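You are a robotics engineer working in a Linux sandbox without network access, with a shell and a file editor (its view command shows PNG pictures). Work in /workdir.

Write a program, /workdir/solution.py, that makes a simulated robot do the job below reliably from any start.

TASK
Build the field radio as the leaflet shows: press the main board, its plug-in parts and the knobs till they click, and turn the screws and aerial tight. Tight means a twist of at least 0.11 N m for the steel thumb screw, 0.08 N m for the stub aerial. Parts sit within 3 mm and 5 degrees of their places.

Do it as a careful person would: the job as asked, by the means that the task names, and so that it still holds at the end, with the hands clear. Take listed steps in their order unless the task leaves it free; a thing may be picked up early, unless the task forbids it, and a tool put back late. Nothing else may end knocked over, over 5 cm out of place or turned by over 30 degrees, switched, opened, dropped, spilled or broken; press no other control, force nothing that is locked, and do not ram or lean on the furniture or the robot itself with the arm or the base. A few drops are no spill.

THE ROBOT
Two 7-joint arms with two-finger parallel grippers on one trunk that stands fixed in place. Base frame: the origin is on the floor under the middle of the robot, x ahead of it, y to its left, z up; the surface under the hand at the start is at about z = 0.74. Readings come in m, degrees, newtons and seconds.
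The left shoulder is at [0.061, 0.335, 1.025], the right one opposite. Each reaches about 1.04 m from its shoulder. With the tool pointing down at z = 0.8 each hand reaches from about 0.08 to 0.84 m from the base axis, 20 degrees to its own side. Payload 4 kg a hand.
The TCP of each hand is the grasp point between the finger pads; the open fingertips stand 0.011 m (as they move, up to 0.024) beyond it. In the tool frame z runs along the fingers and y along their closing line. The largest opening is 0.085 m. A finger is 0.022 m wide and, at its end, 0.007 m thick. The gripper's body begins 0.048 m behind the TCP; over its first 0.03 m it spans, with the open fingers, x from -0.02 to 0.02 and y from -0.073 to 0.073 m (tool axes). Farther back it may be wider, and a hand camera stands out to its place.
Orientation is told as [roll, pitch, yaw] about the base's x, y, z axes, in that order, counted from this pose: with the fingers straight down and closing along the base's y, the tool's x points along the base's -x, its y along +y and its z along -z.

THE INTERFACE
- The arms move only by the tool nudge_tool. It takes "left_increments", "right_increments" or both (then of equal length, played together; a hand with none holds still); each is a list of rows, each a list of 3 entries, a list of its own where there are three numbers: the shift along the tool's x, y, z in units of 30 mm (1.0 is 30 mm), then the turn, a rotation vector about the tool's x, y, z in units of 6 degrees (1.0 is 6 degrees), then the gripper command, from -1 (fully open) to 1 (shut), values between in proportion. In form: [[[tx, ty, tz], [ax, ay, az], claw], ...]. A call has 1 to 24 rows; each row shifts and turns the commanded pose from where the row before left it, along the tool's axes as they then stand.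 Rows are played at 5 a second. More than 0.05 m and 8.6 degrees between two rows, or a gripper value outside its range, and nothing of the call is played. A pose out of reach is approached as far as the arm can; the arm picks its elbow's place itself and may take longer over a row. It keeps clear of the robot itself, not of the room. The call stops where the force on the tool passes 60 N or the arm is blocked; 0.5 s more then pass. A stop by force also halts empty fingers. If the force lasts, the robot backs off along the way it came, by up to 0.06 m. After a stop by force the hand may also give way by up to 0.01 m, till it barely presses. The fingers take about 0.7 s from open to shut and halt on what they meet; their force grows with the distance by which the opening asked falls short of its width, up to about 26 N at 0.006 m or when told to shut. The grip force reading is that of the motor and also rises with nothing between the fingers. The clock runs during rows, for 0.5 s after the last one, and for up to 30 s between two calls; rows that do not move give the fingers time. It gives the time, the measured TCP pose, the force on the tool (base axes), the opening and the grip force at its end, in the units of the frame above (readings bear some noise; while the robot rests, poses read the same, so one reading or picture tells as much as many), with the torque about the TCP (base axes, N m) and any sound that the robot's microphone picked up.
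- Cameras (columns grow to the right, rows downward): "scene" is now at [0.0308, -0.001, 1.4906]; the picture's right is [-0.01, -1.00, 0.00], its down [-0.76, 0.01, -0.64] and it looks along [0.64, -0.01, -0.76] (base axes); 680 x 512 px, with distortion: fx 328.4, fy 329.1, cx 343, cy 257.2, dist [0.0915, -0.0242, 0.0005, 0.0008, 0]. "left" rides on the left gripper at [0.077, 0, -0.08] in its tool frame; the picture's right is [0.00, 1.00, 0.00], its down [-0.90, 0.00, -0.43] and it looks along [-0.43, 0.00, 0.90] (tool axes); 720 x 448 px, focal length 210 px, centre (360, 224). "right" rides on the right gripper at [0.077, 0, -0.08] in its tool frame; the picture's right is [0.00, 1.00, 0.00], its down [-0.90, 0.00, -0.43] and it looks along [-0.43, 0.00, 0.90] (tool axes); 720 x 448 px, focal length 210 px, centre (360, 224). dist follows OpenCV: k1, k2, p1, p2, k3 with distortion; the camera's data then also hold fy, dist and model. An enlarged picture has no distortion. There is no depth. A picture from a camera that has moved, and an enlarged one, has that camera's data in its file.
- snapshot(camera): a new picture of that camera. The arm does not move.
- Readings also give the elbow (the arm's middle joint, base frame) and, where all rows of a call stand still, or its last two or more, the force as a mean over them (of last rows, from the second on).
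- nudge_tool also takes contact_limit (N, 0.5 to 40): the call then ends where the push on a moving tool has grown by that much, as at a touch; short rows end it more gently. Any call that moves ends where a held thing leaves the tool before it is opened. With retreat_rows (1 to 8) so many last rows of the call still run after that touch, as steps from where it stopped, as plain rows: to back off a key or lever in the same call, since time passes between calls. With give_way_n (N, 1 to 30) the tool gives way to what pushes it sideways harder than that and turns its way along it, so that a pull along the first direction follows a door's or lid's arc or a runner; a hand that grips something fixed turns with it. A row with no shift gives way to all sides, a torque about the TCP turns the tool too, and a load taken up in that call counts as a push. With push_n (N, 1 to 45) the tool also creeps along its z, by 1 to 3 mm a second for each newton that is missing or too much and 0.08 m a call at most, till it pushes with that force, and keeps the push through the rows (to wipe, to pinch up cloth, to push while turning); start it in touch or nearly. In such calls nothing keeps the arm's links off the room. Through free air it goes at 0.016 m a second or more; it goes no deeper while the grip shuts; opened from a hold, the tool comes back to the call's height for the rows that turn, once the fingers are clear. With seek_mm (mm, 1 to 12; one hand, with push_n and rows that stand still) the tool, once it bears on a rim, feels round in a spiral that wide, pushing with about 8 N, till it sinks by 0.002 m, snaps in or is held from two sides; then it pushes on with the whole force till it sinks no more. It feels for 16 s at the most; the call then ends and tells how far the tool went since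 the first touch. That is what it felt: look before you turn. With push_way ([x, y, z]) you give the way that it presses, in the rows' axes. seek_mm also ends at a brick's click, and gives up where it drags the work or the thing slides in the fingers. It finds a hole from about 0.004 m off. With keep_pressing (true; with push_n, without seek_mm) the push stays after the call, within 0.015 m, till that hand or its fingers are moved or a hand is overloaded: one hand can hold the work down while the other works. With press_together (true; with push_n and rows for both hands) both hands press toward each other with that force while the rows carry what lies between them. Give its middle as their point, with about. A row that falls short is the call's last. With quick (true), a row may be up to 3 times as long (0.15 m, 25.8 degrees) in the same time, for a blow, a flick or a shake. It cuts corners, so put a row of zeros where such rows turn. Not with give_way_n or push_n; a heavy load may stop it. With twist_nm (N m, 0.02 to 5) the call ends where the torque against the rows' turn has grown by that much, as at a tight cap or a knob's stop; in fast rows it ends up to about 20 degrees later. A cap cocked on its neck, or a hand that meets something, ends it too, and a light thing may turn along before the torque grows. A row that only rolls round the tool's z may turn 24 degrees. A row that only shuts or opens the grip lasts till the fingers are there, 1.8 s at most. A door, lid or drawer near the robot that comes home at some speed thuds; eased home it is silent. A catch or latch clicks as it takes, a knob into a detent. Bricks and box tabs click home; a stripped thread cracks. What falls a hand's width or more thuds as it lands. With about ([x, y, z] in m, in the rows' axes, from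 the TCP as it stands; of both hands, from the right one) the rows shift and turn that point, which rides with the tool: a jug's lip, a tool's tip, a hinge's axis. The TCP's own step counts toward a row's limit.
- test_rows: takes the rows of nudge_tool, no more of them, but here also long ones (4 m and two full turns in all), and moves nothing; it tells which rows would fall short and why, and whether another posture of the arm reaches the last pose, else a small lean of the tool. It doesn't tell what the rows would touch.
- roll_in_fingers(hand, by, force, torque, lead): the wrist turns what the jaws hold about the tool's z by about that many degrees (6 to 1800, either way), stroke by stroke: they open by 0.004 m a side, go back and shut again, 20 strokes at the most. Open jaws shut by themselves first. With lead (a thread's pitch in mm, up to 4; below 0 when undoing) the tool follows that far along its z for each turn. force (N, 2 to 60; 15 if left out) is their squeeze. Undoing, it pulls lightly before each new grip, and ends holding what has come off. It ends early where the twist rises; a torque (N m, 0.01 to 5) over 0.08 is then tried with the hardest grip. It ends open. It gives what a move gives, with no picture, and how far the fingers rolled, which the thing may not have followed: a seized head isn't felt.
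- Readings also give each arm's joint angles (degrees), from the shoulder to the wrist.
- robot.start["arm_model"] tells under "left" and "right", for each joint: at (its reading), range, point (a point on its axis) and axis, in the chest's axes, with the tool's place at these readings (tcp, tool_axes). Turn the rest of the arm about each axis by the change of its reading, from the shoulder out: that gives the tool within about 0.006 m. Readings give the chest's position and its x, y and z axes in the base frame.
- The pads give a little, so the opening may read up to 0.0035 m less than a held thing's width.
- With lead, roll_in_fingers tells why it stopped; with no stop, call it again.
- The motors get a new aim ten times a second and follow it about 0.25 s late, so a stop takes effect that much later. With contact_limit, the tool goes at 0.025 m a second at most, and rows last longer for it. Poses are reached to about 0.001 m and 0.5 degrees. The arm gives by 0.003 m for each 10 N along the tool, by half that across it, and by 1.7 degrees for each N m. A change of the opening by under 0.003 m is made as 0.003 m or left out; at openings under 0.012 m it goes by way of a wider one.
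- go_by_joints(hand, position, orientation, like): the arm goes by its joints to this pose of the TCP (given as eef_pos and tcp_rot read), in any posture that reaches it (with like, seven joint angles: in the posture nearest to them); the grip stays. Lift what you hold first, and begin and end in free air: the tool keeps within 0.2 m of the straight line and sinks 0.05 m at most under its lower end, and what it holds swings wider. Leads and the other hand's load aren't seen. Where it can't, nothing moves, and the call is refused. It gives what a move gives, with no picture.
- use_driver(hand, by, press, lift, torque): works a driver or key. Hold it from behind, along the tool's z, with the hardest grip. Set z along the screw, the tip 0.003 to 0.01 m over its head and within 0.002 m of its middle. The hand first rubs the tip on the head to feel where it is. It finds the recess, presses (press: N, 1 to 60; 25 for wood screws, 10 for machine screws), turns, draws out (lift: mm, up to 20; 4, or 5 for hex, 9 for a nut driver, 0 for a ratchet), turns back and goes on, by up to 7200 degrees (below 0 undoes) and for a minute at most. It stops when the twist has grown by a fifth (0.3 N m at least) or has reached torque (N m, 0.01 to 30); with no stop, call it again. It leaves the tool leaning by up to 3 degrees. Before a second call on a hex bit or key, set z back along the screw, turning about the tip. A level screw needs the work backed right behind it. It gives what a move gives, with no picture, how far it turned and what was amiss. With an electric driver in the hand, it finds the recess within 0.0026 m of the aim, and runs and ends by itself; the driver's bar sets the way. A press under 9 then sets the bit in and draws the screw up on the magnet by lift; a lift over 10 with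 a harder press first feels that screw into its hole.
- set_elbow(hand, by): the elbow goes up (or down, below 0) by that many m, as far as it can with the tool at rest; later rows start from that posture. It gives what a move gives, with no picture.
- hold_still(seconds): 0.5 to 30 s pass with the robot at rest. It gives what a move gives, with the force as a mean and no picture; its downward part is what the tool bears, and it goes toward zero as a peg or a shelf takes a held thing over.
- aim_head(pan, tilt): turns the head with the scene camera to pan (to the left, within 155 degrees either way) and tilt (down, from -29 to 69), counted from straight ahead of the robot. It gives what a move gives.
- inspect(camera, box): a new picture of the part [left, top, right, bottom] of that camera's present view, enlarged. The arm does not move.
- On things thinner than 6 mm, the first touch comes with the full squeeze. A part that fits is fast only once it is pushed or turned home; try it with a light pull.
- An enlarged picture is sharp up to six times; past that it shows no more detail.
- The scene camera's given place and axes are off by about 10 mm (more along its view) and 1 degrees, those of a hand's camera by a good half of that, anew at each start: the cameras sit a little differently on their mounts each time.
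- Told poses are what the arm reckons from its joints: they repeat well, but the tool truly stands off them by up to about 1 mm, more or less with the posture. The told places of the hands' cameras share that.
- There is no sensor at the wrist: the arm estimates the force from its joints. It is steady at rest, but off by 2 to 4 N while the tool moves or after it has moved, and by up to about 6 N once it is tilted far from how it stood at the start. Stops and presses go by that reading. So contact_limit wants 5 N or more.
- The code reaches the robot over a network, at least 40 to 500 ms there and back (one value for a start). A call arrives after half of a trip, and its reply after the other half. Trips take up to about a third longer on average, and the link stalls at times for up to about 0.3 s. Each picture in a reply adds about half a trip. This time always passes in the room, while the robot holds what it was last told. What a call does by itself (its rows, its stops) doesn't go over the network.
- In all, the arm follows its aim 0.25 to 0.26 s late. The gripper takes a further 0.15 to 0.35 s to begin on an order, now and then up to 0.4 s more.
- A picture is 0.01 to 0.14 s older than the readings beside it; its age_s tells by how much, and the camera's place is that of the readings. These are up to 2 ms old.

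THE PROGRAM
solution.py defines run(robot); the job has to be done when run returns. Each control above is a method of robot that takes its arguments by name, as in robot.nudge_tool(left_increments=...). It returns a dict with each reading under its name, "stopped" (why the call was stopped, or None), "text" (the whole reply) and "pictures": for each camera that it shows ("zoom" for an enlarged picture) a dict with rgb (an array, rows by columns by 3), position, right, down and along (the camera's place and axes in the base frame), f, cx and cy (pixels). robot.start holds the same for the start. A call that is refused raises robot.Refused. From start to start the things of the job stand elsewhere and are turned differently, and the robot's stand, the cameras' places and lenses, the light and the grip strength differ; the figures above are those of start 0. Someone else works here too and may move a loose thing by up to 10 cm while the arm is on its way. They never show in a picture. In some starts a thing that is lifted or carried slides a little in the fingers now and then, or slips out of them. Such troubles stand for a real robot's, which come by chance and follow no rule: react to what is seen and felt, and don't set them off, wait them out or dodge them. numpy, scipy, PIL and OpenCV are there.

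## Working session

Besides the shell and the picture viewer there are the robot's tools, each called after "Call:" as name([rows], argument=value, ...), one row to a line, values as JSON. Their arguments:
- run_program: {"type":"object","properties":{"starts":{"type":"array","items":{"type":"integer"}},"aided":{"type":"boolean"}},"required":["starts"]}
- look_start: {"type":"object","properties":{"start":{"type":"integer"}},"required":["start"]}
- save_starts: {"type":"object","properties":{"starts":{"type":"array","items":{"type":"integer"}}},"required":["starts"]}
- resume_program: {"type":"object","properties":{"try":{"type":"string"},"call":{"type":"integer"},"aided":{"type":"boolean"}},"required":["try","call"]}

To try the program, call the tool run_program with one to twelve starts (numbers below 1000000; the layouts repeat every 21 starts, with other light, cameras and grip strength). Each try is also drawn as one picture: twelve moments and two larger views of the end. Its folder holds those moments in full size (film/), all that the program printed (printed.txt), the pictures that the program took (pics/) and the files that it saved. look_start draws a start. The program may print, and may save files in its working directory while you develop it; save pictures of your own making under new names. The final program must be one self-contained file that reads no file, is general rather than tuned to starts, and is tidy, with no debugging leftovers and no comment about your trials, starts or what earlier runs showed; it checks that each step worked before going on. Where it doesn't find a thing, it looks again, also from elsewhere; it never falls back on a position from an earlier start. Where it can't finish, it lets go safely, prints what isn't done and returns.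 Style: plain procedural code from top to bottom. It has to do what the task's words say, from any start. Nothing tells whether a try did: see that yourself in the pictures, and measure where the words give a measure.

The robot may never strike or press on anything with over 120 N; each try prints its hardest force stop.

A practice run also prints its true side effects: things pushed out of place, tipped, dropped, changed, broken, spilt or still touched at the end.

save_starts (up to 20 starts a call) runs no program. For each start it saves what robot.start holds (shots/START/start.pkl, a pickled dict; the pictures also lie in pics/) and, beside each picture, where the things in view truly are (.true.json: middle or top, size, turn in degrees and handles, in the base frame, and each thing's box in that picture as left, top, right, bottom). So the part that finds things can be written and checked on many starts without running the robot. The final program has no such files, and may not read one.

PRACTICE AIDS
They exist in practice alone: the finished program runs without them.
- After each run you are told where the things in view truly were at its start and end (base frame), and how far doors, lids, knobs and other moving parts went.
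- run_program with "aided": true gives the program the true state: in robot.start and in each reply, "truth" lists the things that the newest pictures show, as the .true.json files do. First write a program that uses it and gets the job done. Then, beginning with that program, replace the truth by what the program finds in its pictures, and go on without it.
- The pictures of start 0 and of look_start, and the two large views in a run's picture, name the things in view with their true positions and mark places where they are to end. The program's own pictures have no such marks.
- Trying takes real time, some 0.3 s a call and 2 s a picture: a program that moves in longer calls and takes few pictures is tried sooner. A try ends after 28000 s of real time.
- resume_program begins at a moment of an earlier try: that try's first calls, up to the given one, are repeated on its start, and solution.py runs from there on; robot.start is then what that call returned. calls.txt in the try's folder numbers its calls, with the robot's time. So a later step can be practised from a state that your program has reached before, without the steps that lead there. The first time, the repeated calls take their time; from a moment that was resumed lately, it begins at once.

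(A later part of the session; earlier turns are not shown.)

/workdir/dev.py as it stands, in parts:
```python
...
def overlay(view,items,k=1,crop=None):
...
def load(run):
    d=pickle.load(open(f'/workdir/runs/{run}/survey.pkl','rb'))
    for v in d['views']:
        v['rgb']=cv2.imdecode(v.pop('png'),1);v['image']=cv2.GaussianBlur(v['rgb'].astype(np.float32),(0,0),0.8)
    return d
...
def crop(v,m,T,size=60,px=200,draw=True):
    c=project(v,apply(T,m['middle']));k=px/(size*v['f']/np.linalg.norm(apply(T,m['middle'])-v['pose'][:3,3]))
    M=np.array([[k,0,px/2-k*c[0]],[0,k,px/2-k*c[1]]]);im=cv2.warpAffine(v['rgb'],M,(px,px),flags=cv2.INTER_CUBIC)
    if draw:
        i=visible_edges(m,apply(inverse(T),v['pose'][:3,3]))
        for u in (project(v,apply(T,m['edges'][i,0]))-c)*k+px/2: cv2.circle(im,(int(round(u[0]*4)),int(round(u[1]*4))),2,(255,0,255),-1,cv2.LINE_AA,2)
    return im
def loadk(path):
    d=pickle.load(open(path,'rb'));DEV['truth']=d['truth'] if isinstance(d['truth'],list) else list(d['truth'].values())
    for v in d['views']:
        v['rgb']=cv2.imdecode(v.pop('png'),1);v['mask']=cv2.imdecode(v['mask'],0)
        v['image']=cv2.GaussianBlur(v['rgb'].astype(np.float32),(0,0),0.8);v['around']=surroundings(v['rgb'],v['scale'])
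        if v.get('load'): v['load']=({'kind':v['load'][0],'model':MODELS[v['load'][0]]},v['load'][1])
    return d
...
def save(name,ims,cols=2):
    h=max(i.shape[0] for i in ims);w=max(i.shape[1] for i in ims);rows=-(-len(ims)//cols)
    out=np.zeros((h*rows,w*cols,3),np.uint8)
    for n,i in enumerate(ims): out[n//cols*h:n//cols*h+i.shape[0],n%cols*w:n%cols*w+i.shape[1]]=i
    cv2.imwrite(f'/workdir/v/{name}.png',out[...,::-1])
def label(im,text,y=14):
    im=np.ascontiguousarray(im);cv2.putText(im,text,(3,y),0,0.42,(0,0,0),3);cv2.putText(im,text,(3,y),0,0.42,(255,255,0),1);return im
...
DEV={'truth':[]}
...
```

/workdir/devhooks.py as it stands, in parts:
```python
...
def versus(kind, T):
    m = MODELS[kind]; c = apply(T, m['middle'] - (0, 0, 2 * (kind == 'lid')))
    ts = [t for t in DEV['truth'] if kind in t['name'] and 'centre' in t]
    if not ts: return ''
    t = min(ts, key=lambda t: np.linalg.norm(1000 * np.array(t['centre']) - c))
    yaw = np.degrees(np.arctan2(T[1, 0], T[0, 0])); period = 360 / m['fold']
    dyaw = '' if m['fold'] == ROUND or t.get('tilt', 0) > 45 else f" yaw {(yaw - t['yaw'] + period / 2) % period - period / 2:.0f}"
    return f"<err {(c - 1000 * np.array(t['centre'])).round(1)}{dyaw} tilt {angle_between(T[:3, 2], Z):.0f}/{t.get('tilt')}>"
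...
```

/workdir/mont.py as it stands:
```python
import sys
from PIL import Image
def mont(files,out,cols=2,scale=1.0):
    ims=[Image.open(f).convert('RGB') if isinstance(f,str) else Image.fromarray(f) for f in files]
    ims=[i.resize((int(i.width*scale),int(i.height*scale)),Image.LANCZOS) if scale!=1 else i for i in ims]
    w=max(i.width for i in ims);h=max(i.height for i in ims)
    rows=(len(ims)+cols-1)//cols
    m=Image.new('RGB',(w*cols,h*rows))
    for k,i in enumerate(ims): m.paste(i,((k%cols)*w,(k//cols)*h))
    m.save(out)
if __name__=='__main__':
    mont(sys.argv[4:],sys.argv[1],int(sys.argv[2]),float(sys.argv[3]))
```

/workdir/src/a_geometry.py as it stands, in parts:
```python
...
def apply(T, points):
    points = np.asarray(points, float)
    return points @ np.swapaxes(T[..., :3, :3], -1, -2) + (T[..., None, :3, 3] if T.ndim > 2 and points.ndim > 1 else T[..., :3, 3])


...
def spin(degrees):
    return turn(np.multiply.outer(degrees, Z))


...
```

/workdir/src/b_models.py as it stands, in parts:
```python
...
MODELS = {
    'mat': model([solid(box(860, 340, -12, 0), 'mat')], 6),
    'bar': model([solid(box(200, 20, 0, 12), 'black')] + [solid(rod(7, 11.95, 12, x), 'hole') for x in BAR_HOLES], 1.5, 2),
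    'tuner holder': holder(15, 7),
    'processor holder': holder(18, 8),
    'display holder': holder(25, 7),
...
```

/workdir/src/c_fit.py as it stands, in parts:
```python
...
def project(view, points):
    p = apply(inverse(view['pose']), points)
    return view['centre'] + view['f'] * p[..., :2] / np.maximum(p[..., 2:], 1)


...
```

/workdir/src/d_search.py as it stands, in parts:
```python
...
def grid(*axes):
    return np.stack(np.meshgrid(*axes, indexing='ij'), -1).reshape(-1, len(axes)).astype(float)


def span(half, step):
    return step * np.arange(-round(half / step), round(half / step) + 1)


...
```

View /workdir/v/a.png

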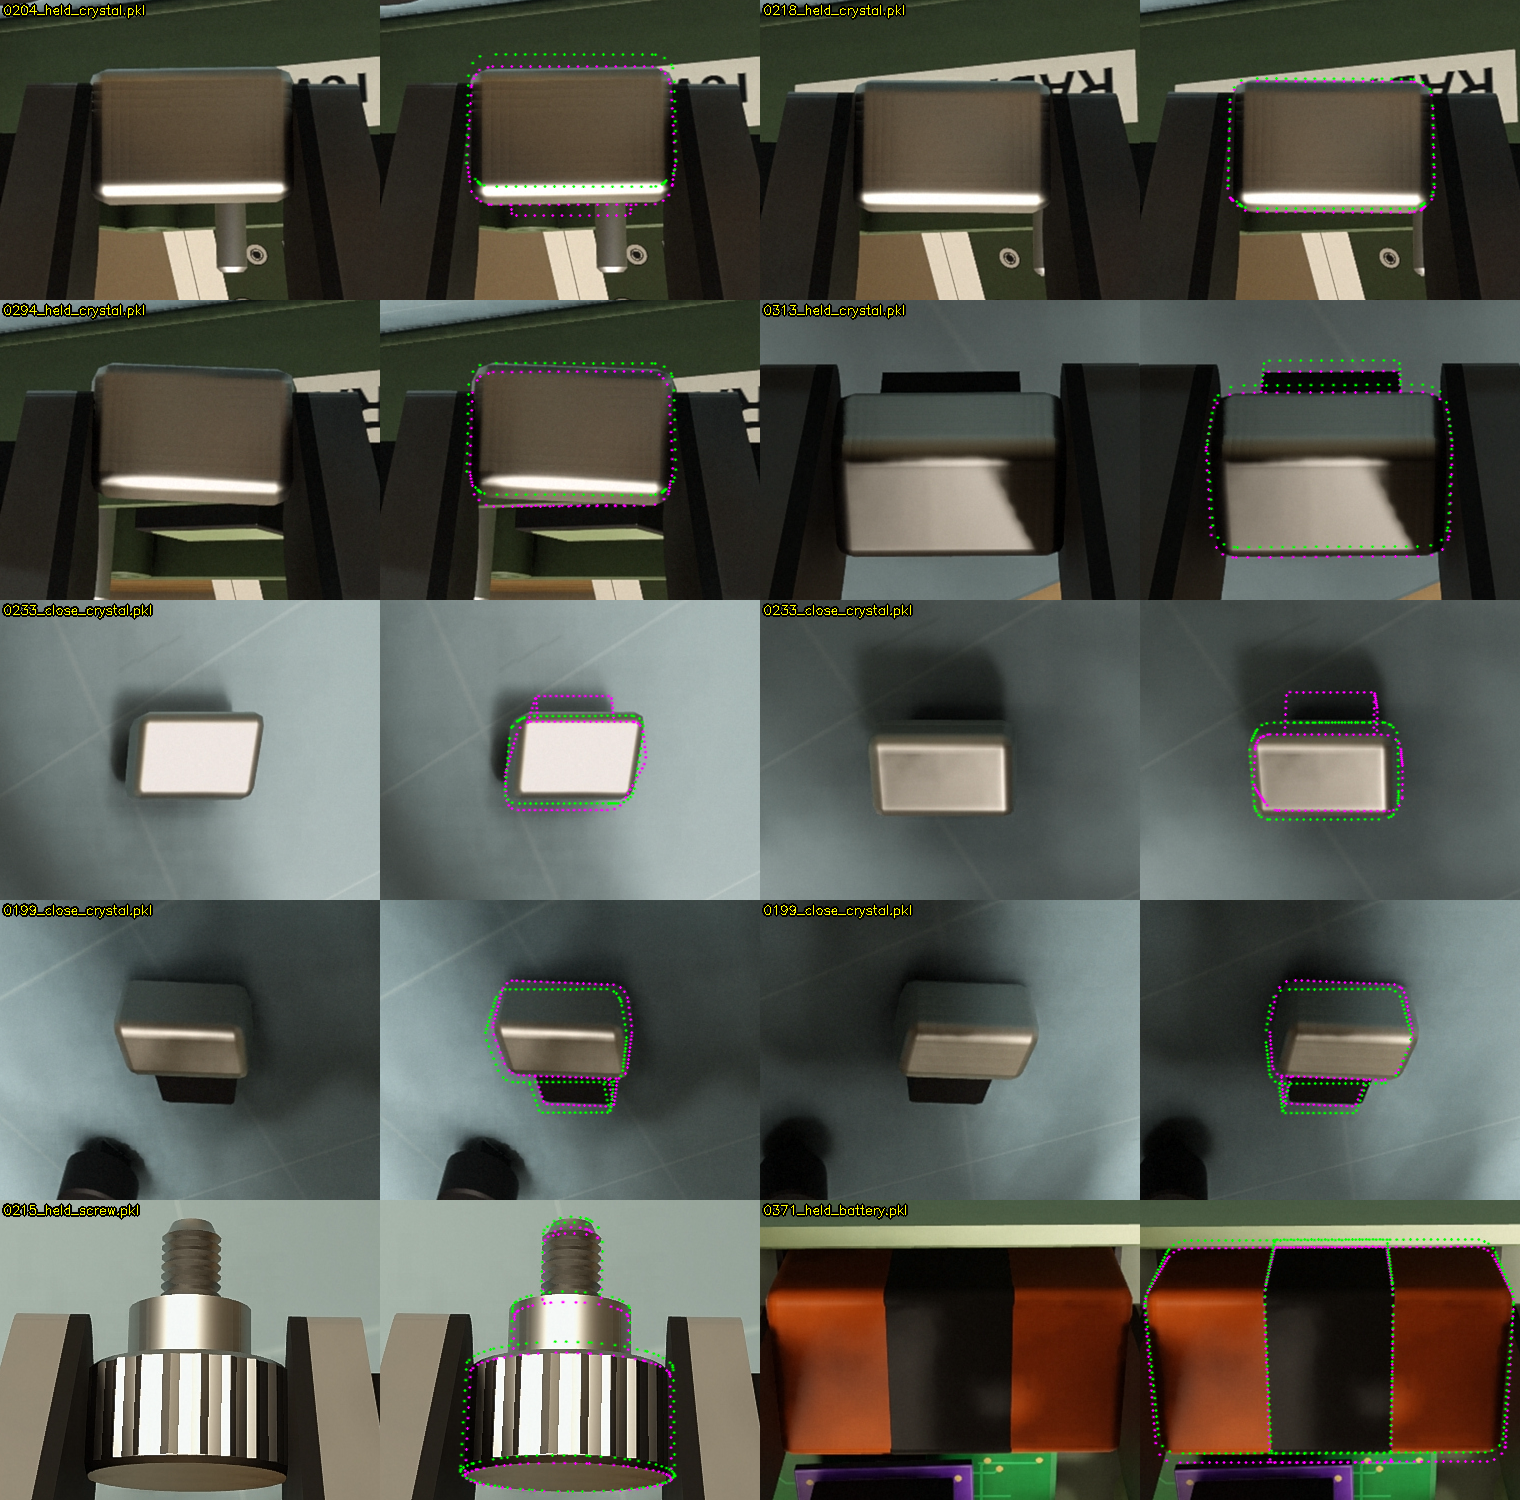

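```bash
cd /workdir && sed -n '1,95p' src/f_scene.py; sed -n '95,240p' src/a_geometry.py | grep -A12 "^def model\|^def rounded\|^def edge_samples\|^def visible_edges"; grep -h "close " runs/014_*/log.txt | sed -E 's/^\[[^]]*\] //' | awk '{print}' | sort | cut -c1-130
```

```text
# ---------------------------------------------------------------- finding the things

HOLDERS = [f'{kind} holder' for kind in ('tuner', 'processor', 'display', 'crystal', 'buzzer')]
COUNTS = {'screw': 4, 'knob': 3}
UPRIGHT = ['case', 'lid', 'board', 'bar'] + HOLDERS

# Things are sought group by group, the most striking first; each shows itself by these materials, over this width.
GROUPS = [{'lid': (['olive'], 150)}, {'board': (['green'], 90)}, {'bar': (['black'], 120)},
          {'battery': (['orange', 'corners'], 45), 'display': (['screen', 'purple'], 35), 'processor': (['blue'], 35), 'tuner': (['red'], 30)},
          dict.fromkeys(HOLDERS, (['black', 'corners'], 22)), dict.fromkeys(['knob', 'buzzer', 'aerial'], (['black', 'corners'], 22)),
          {'shield': (['metal', 'corners'], 40), 'screw': (['metal', 'corners'], 22), 'crystal': (['metal', 'corners'], 22)}]
SIGNS = {'case': (['olive'], 150), **{kind: signs for group in GROUPS for kind, signs in group.items()}}

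# What each thing scores in clear view.
CLEAR = {'case': 700, 'lid': 600, 'board': 330, 'bar': 350, 'battery': 200, 'display': 190, 'processor': 190, 'tuner': 130, 'knob': 130,
         'buzzer': 95, 'aerial': 150, 'shield': 180, 'screw': 125, 'crystal': 75, **dict.fromkeys(HOLDERS, 180)}


def halved(plan):
    return plan[::2, ::2]


def doubled(plan):
    return cv2.resize(plan, PLAN_SIZE[::-1], interpolation=cv2.INTER_NEAREST)


def find_mat(views):
    """Roughly where the mat lies, or None."""
    blue = np.uint8(plan_view(views, 'mat', TABLE + 12) > 0.3)
    blue = cv2.morphologyEx(cv2.morphologyEx(blue, cv2.MORPH_OPEN, np.ones((3, 3))), cv2.MORPH_CLOSE, np.ones((25, 25)))
    outlines = cv2.findContours(blue, cv2.RETR_EXTERNAL, cv2.CHAIN_APPROX_SIMPLE)[0]
    if not outlines:
        return None
    corners = PLAN_CORNER + 2 * cv2.boxPoints(cv2.minAreaRect(max(outlines, key=cv2.contourArea)))[:, ::-1]
    short, long = sorted(np.diff(corners[:3], axis=0), key=np.linalg.norm)
    if np.abs(np.linalg.norm([long, short], axis=1) - MODELS['mat']['size'][:2]).max() > 50:
        return None
    return shift(*corners.mean(0), TABLE + 12) @ spin(np.degrees(np.arctan2(long[1], long[0])) % 180 - 180)


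def lay_ground(job, views, mat):
    """The table with the mat on it; wherever else the table isn't seen behind the mat's front edge, something tall is assumed."""
    ground = np.full(PLAN_SIZE, mat[2, 3] - 12, np.float32)
    cells, heights = imprint(MODELS['mat'], mat)
    ground[cells] = heights
    wood = cv2.morphologyEx(np.uint8(cv2.blur(plan_view(views, 'wood', TABLE), (3, 3)) > 0.02), cv2.MORPH_OPEN, np.ones((4, 4)))
    table = cv2.morphologyEx(wood | halved(padded(ground, 12) > mat[2, 3] - 6), cv2.MORPH_CLOSE, np.ones((3, 31)))
    table |= cv2.erode(cv2.dilate(table, np.ones((33, 33))), np.ones((65, 65)))
    job['bench'] = doubled(table) > 0
    job['bare mat'] = doubled(cv2.medianBlur(np.uint8(plan_view(views, 'mat', mat[2, 3]) > 0.2), 5)) > 0
    ground[~job['bench'] & (np.arange(PLAN_SIZE[0])[:, None] > cells[0].min() + 50)] += 300
    job['ground'], job['mat'] = ground, mat
    update_relief(job)


def spots_for(job, views, kind, count, on_radio=False):
    """Places on the bench, or on the radio, that look as if this kind of thing might lie there."""
    materials, width = SIGNS[kind]
    level = job['mat'][2, 3] + (20 if kind in ('case', 'lid', 'board') else 8)
    area = job['bench'] & (padded(relief_of(job) - job['ground'], 1) < 1)
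    if on_radio:
        radio = relief_of(job, *loose(job))
        area = padded(radio - job['ground'], 15) > 1
        level = np.median(radio[area]) + 8
    plan = np.mean([plan_view(views, name, level, 0) for name in materials], 0) * halved(area)
    return [np.r_[PLAN_CORNER + 2 * cell, level] for cell in peaks(plan, width / 2, count, 0.08)]


def fit_at(job, views, kind, spot):
    """The way a thing of this kind would best lie near a spot, with its score."""
    m, seen = MODELS[kind], views_of(views, spot, 4 if kind in ('lid', 'board', 'bar') else 2)
    if len(seen) < min(2, len(views)):
        return None, -np.inf
    poses = attitudes(m, kind in UPRIGHT)
    floors = relief_of(job, *loose(job))[cells_of(spot + grid(span(20, 5), span(20, 5), [0]))]
    floors = np.r_[floors[floors < TABLE + 100], [TABLE] * bool(floors.max() >= TABLE + 100)]
    if m['size'][0] > 100:
        poses = shift(*spot[:2], min(floors.max(), job['mat'][2, 3]) + 10 * (kind in ('lid', 'board'))) @ poses
        return home_in(seen, m, best_of(seen, m, poses, grid(span(40, 5), span(40, 5), [0]), 4, 1, 0)[0], 14)
    around = span(max(9, 0.36 * m['size'].max()), 3)
    levels = 6 * np.unique(np.round(np.r_[floors - floors.min(), 6] / 6))
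    if kind in UPRIGHT:
        rough = best_of(seen, m, shift(*spot[:2], job['mat'][2, 3]) @ poses, grid(around, around, [0]), 1.5, 8, 2.5)
        return polish(seen, m, rough, (3, 3, 1, 1, 1, 8))
    rough = best_of(seen, m, shift(*spot[:2], floors.min()) @ poses, grid(around, around, levels), 1.5, 8, 2.5)
    poses = (rough[:, None] @ about(turn(grid(*[span(9, 9)] * 3)), m['middle'])).reshape(-1, 4, 4)
    return polish(seen, m, best_of(seen, m, poses, grid(*[span(3, 1.5)] * 3), 0.8, 5, 1.5), (3, 3, 3, 10, 10, 10))


def unlikely(job, kind, T):
    """Whether a thing at this pose would share its room with another one, or was looked for there in vain."""
    m = MODELS[kind]
    points, middle = apply(T, m['faces'][:, 0]), apply(T, m['middle'])
def rounded(w, d, z0, z1, r, x=0.0, y=0.0):
    corners = box(w - 2 * r, d - 2 * r, z0 + r, z1 - r, x, y)
    octant = unit(np.array([v for v in itertools.product(range(4), repeat=3) if sum(v) == 3], float))
    return np.vstack([c + r * octant * np.sign(c - corners.mean(0)) for c in corners])


def solid(points, material, hollow=None, ribbed=False):
    """A convex solid, less an optional convex hollow."""
    return {'hull': ConvexHull(points), 'material': material, 'ribbed': ribbed,
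            'hollow': None if hollow is None else ConvexHull(hollow)}


def carried(s, T):
--
def edge_samples(hull, spacing):
    """Points along a hull's edges, each with its tangent and the normals of its two faces."""
    segments = []
    for i, (corners, neighbours) in enumerate(zip(hull.simplices, hull.neighbors)):
        for k, j in enumerate(neighbours):
            if j > i and hull.equations[i, :3] @ hull.equations[j, :3] < 0.9999:
                segments.append([*hull.points[np.delete(corners, k)], hull.equations[i, :3], hull.equations[j, :3]])
    a, b, n1, n2 = np.array(segments).transpose(1, 0, 2)
    length = np.linalg.norm(b - a, axis=1)
    ends = np.cumsum(length)
    s = np.arange(spacing / 2, ends[-1], spacing)
    i = np.searchsorted(ends, s)
    return np.stack([b[i] + (a - b)[i] * ((ends[i] - s) / length[i])[:, None], unit(b - a)[i], n1[i], n2[i]], 1)
--
def model(solids, spacing=1.0, fold=1, usual=(0,), dots=()):
    """Solids with what the cameras and the planner need of them.

    fold is how often the shape repeats about z; usual lists the tilts at which it likes to lie; dots are small marks on its top.
    """
    edges, faces, materials, ribbed, edge_owner, shapes = [], [], [], [], [], []
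    for k, s in enumerate(solids):
        outer = planes_of(s['hull'])
        inner = None if s['hollow'] is None else planes_of(s['hollow'])
        shapes.append((outer, inner, s['hull'].points.mean(0), np.ptp(s['hull'].points, axis=0)))
        e, f = edge_samples(s['hull'], spacing), face_samples(s['hull'], 2 * spacing)
        if inner is not None:
            e = np.vstack([e, edge_samples(s['hollow'], spacing) * np.array([1, 1, -1, -1])[:, None]])
--
def visible_edges(m, eye):
    point, _, n1, n2 = m['edges'].transpose(1, 0, 2)
    a, b = np.sum(n1 * (eye - point), 1) > 0, np.sum(n2 * (eye - point), 1) > 0
    seen = np.where(m['smooth'], a != b, a | b)
    seen[seen] = ~hidden_by(m, point[seen], eye)
    return seen


def visible_faces(m, eye):
    point, normal = m['faces'].transpose(1, 0, 2)
    facing = np.sum(normal * unit(eye - point), 1).clip(0)
    seen = np.flatnonzero(facing > 0)
    facing[seen[hidden_by(m, point[seen], eye)]] = 0
close aerial 147 0.7 moved [-0.3  0.3  0.2] tilt 1.0 <err [0.3 1.  2.3] tilt 1/0>
close aerial 151 0.59 moved [-0.2  0.5 -1.3] tilt 0.0 
close aerial 152 0.86 moved [-1.  -0.1 -0.3] tilt 0.0 <err [0.2 1.1 0.9] tilt 0/0>
close aerial 188 0.66 moved [-0.4 -0.3 -0. ] tilt 93.0 <err [-0.4  1.3  0.6] tilt 93/93>
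close aerial 40 0.43 moved [-36.4   4.9 -48.4] tilt 89.0 <err [23.5 -1.3  6.9] tilt 89/93>
close battery 217 0.89 moved [ 1.   0.6 -0.4] tilt 2.0 <err [-0.2 -0.  -0.1] yaw -0 tilt 2/0>
close battery 236 0.97 moved [-0.8  0.7 -0.6] tilt 0.0 <err [-0.1 -0.7  0.5] yaw 0 tilt 0/0>
close board 389 0.69 moved [-0.   0.5  0.2] tilt 1.0 <err [ 0.2 -0.9  0.4] yaw 0 tilt 1/0>
close board 408 0.8 moved [0.9 1.2 0. ] tilt 0.0 <err [-0.1  0.2 -0.1] yaw -0 tilt 0/0>
close buzzer 110 0.98 moved [ 0.3 -0.7  0.8] tilt 1.0 <err [ 0.2 -0.6  0.3] yaw -1 tilt 1/0>
close buzzer 115 1.0 moved [-0.5  0.9 -0.7] tilt 0.0 <err [-0.1 -0.3  0.1] yaw -18 tilt 0/0>
close buzzer 118 0.99 moved [-0.1  1.2 -1. ] tilt 0.0 <err [-0.1  0.1 -0.5] yaw -19 tilt 0/0>
close buzzer 119 0.86 moved [-0.4 -0.  -0. ] tilt 1.0 <err [-0.3  0.3  0.1] yaw -2 tilt 1/0>
close buzzer 120 0.97 moved [-0.3 -0.5  0.1] tilt 1.0 <err [-0.4 -0.8  0.1] yaw 0 tilt 1/0>
close crystal 22 0.78 moved [ 0.  -0.8  0.3] tilt 57.0 <err [1.1 0.3 0.1] tilt 57/56>
close crystal 26 0.76 moved [-5.5  3.8  0.9] tilt 88.0 <err [-0.4 -0.   0.2] tilt 88/90>
close crystal 33 0.77 moved [-0.2  0.1 -0.1] tilt 85.0 <err [-0.7  0.7  0.3] tilt 85/90>
close crystal 38 0.61 moved [ 0.4  0.5 -2. ] tilt 88.0 <err [ 0.3 -0.2 -0.7] tilt 88/90>
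close crystal 39 0.49 moved [-0.   0.4  1.3] tilt 52.0 <err [ 0.7 -0.5  1.7] yaw 0 tilt 52/0>
close crystal 58 0.78 moved [0.6 0.1 1.3] tilt 1.0 <err [-0.7 -0.3 -0.4] yaw -1 tilt 1/0>
close crystal 64 0.45 moved [ 1.3 -1.4  0.3] tilt 51.0 <err [ 0.7 -0.9  0.4] yaw 0 tilt 51/0>
close crystal 70 0.7 moved [-0.6 -0.3 -0.5] tilt 0.0 <err [-0.1  0.1 -0.3] yaw 0 tilt 0/0>
close crystal 82 0.68 moved [-12.3  -0.1  -4.8] tilt 96.0 <err [-1.3 -0.   0.6] tilt 96/90>
close display 230 0.63 moved [ 0.2  1.  -0.2] tilt 6.0 <err [0.  0.  0.8] yaw 0 tilt 6/0>
close display 239 0.88 moved [-0.5 -0.3 -0.5] tilt 0.0 <err [-0.5 -0.3  0.3] yaw 0 tilt 0/0>
close display 271 0.97 moved [-0.5 -0.  -0.2] tilt 1.0 <err [-0.9  0.4 -0.2] yaw 0 tilt 1/0>
close display 285 0.91 moved [-1.  -0.3 -1.6] tilt 2.0 <err [-0.2 -0.1  0.1] yaw 180 tilt 2/0>
close display 295 0.93 moved [-0.1  0.   0. ] tilt 1.0 <err [-0.2 -0.1  0.1] yaw 180 tilt 1/0>
close knob 116 0.4 moved [-0.4 -0.1 -0.8] tilt 7.0 <err [-1.  -0.3 -0.1] tilt 7/0>
close knob 125 0.79 moved [-0.6  0.7 -0.3] tilt 0.0 <err [-0.3  0.8  0.4] tilt 0/0>
close knob 126 0.86 moved [-0.  -0.3  0.5] tilt 0.0 <err [-0.6 -0.9 -0. ] tilt 0/0>
close knob 127 0.42 moved [-1.  -0.5 -1.8] tilt 5.0 <err [-1.3 -0.9 -0.8] tilt 5/0>
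close knob 144 0.86 moved [ 0.  -1.2  1.1] tilt 0.0 <err [-0.2 -0.   0.6] tilt 0/0>
close knob 147 0.87 moved [-0.4 -0.4  0.4] tilt 1.0 <err [-0.2  0.9  0.3] tilt 1/0>
close lid 1194 0.91 moved [ 0.1 -0.1 -0.5] tilt 0.0 <err [0.2 0.1 0.6] yaw 0 tilt 0/0>
close lid 1204 0.91 moved [ 0.7 -0.3 -0.1] tilt 0.0 <err [ 0.4 -0.2  0.5] yaw 0 tilt 0/0>
close processor 255 0.81 moved [0.4 0.4 0.4] tilt 1.0 <err [-0.1 -0.2  0.4] yaw 1 tilt 1/0>
close processor 276 0.91 moved [ 0.  -0.2 -0.2] tilt 3.0 <err [-0.4  0.8 -0.4] yaw 1 tilt 3/0>
close processor 285 0.92 moved [ 0.4 -1.   3.7] tilt 2.0 <err [-0.  -0.2  1. ] yaw 0 tilt 2/0>
close screw 111 0.44 moved [ 0.4 -0.  -1.2] tilt 103.0 <err [-1.6 -2.1 -0.7] tilt 103/103>
close screw 113 0.68 moved [-0.3  0.4 -0.5] tilt 90.0 <err [0.4 0.7 0. ] tilt 90/90>
close screw 118 0.64 moved [ 0.2  0.9 -0.8] tilt 89.0 <err [ 0.  -0.6 -1.1] tilt 89/90>
close screw 119 0.7 moved [-0.8  0.5 -0.3] tilt 89.0 <err [-1.1 -0.2 -0.1] tilt 89/90>
close screw 129 0.53 moved [ 1.3 -1.2  0.7] tilt 87.0 <err [ 0.3  0.8 -0.2] tilt 87/90>
close screw 132 0.66 moved [ 0.6 -0.4  1.1] tilt 89.0 <err [-0.4  1.2  0.4] tilt 89/90>
close screw 140 0.74 moved [ 0.1 -1.7 -0.1] tilt 104.0 <err [-0.1  1.2 -0.2] tilt 104/103>
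close screw 61 0.21 moved [  0.4  11.  -24.6] tilt 99.0 <err [ -0.5 -11.5  -5.8] tilt 99/180>
close screw 86 0.73 moved [2.7 1.  1. ] tilt 9.0 <err [2.  0.8 2.1] tilt 9/0>
close screw 95 0.8 moved [1.4 0.2 0.7] tilt 91.0 <err [-0.9 -0.5  0.4] tilt 91/90>
close shield 133 0.76 moved [-0.1  0.4  0.1] tilt 1.0 <err [ 0.2 -0.1  0.4] yaw -1 tilt 1/0>
close shield 282 0.78 moved [ 0.1  0.7 -1.7] tilt 2.0 <err [-0.3  0.2 -0.1] yaw -0 tilt 2/0>
close tuner 185 0.81 moved [ 0.9 -0.2  0.6] tilt 1.0 <err [-0.2 -0.1 -0. ] yaw 1 tilt 1/0>
close tuner 191 0.73 moved [-0.9 -1.   0.1] tilt 2.0 <err [-1.1  0.1 -0.6] yaw 0 tilt 2/0>
close tuner 197 0.89 moved [-0.1  0.  -0.1] tilt 2.0 <err [-0.1 -0.9 -0.8] yaw -0 tilt 2/0>
close tuner 202 0.86 moved [-0.5 -0.  -0.3] tilt 1.0 <err [-0.7 -0.3 -0.6] yaw 180 tilt 1/0>
close tuner 204 0.89 moved [ 0.1  0.4 -1. ] tilt 1.0 <err [-0.1 -0.9 -0.6] yaw 0 tilt 1/0>
close tuner 219 0.77 moved [-0.2 -0.1  0.5] tilt 2.0 <err [-0.6 -0.  -0.4] yaw 0 tilt 2/0>
close tuner 233 0.76 moved [-1.   1.1 -1.3] tilt 2.0 <err [-0.4  0.  -0.8] yaw 0 tilt 2/0>
```

```bash
cd /workdir && export OMP_NUM_THREADS=1 OPENBLAS_NUM_THREADS=1 && cat > t53.py <<'E'
from dev import *
ims=[]
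for run,n in ((9,344),(9,287),(9,363)):
    d=loadk(glob.glob(f'runs/014_start{run}/k/{n:04d}_*')[0])
    print([t for t in DEV['truth'] if 'aerial' in t['name']], d['T'][:3,3])
    for v in d['views']:
        ims.append(overlay(v,[(MODELS['aerial'],d['T'])]))
save('a',ims,2)
E
python t53.py
```

```text
[{'name': 'stub aerial', 'centre': [0.627, -0.353, 0.759], 'size': [0.016, 0.015, 0.095], 'yaw': -99.0, 'tilt': 93, 'foot_top_z': [0.747, 0.772]}] [ 673.65 -357.87  762.01]
[{'name': 'stub aerial', 'centre': [0.68, -0.36, 0.799], 'size': [0.016, 0.015, 0.095], 'yaw': -90.0, 'tilt': 0, 'foot_top_z': [0.752, 0.847]}] [ 680.13 -358.55  753.8 ]
[{'name': 'stub aerial', 'centre': [0.564, -0.088, 0.799], 'size': [0.016, 0.015, 0.095], 'yaw': -2.0, 'tilt': 0, 'foot_top_z': [0.752, 0.847]}] [564.02 -86.81 752.4 ]
```

View /workdir/v/a.png

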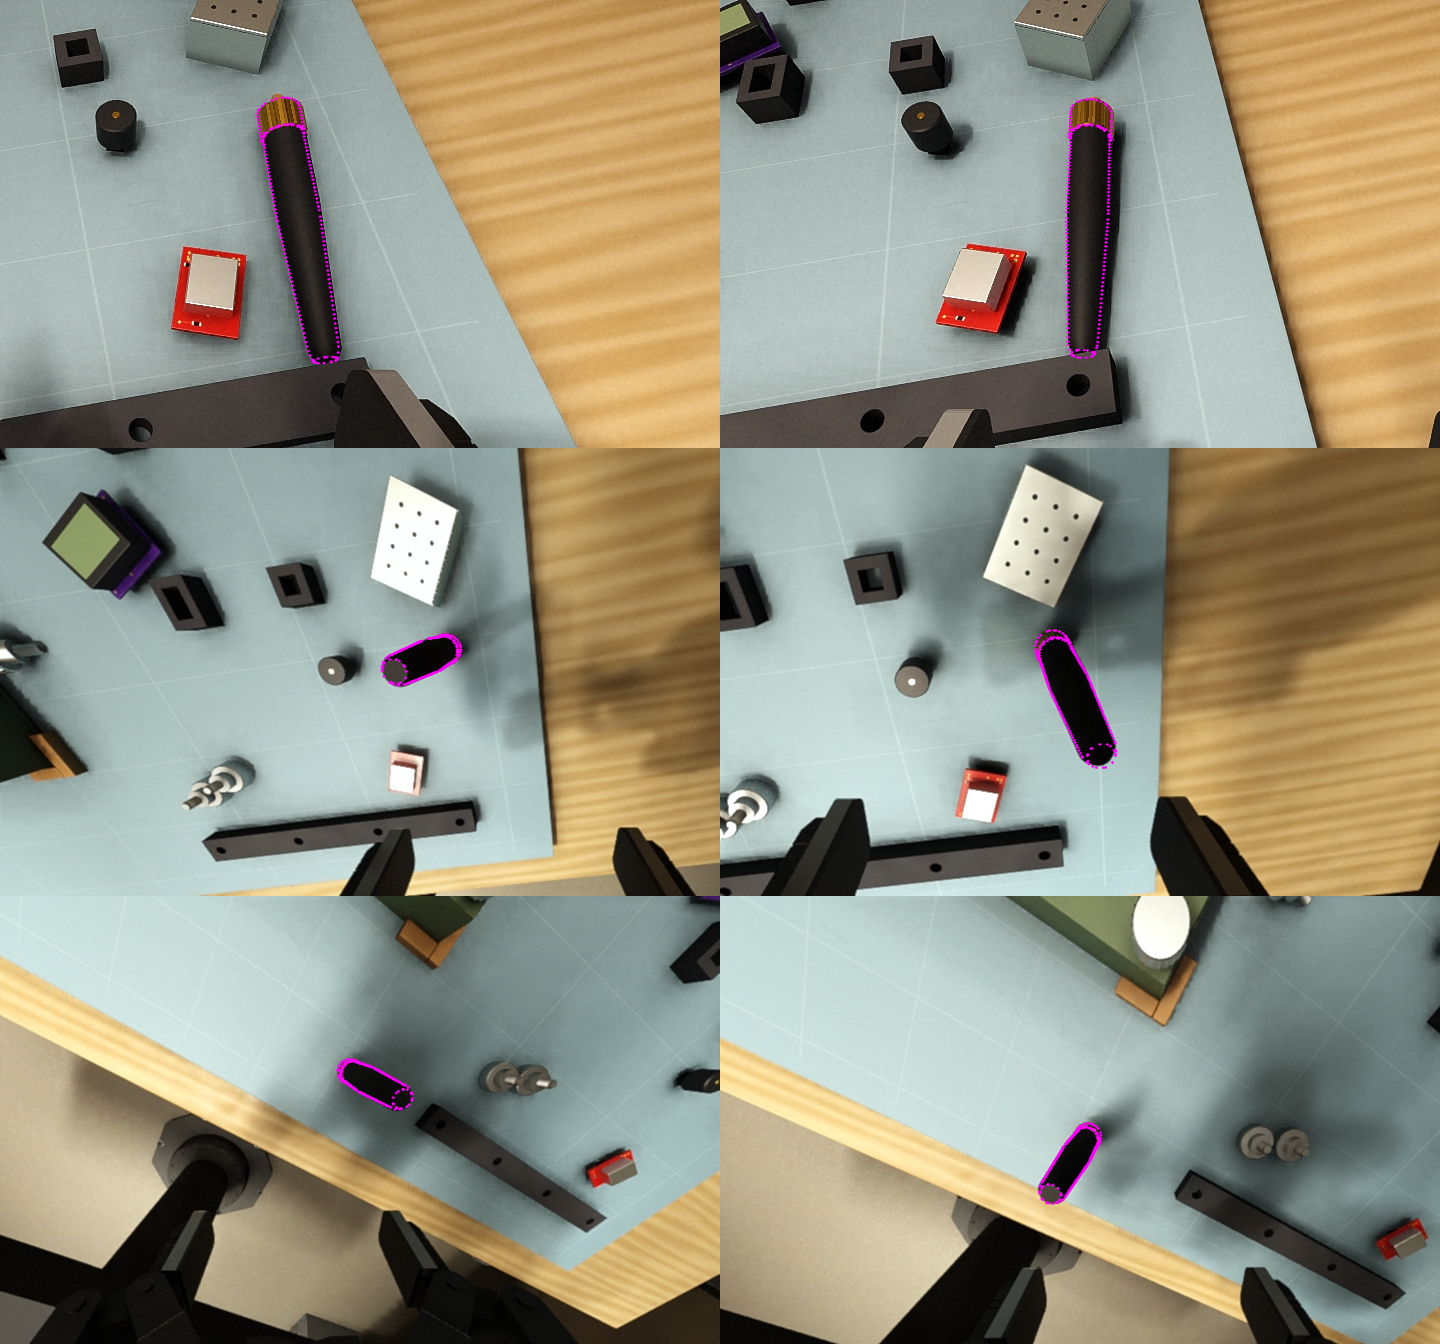

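```bash
cd /workdir && cat t25.py | head -30; ls shots | tr '\n' ' '; python - <<'E'
import json,glob,collections
for s in sorted(glob.glob('/workdir/shots/*'),key=lambda p:int(p.split('/')[-1])):
    seen={}
    for f in glob.glob(s+'/pics/*.true.json')+glob.glob(s+'/*.true.json'):
        d=json.load(open(f)); d=d if isinstance(d,list) else d.get('things',list(d.values()))
        for t in d:
            if isinstance(t,dict) and 'centre' in t: seen[(t['name'],tuple(round(c,2) for c in t['centre']))]=t
    print(s.split('/')[-1],[(t['name'][:14],[round(1000*c) for c in t['centre']],t.get('tilt')) for t in seen.values() if t.get('foot_top_z',[0])[0]>0.7535 and not any(k in t['name'] for k in('lid','main board'))])
E
```

```text
import json,glob,numpy as np
for s in range(21):
    seen={}
    for f in glob.glob(f'shots/{s}/**/*.true.json',recursive=True):
        d=json.load(open(f))
        for t in (d if isinstance(d,list) else d.get('things',d)):
            seen[t['name']+str(np.round(t['centre'],2))]=t
    out=[]
    for t in sorted(seen.values(),key=lambda t:t['name'].split()[-1]):
        n=[w for w in ('battery','tuner','processor','display','crystal','buzzer','shield','screw','knob','aerial','lid') if w in t['name']]
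        if n: out.append(f"{n[0][:3]}({t['centre'][0]*1000:.0f},{t['centre'][1]*1000:.0f},{t['centre'][2]*1000-700:.0f}|{t.get('tilt')})")
    print(s,' '.join(out))
0 1 10 11 12 13 14 15 16 17 18 19 2 3 4 5 6 7 8 9 0 []
1 [('steel thumb sc', [567, -165, 767], 0)]
2 []
3 []
4 []
5 []
6 []
7 []
8 []
9 []
10 []
11 []
12 []
13 []
14 []
15 []
16 []
17 []
18 []
19 []
```

```bash
cd /workdir && export OMP_NUM_THREADS=1 OPENBLAS_NUM_THREADS=1 && cat > t54.py <<'E'
from dev import *
ims=[]
for kind in ('tuner','display'):
  for f in sorted(glob.glob(f'runs/014_*/k/*_close_{kind}.pkl')):
    d=loadk(f);T=d['T']
    if 'yaw 180' in versus(kind,T) or 'yaw -180' in versus(kind,T): T=T@spin(180)
    for v in d['views']:
        g=grid(span(22,0.2),span(22,0.2),[8.6])[:,[1,0,2]]*(1,-1,1)
        uv=project(v,apply(T,g)).astype(np.float32).reshape(221,221,2)
        ims.append(label(cv2.remap(v['rgb'],uv[...,0],uv[...,1],cv2.INTER_LINEAR),f[14:17]+f[-24:-10]))
for f in sorted(glob.glob(f'runs/014_*/k/*_plug_[td]*.pkl')):
    d=loadk(f);v=d['views'][0];ims.append(crop(v,MODELS[d['kind']],d['T'],50,221,False))
save('a',ims,7)
E
python t54.py
```

```text
(no output)
```

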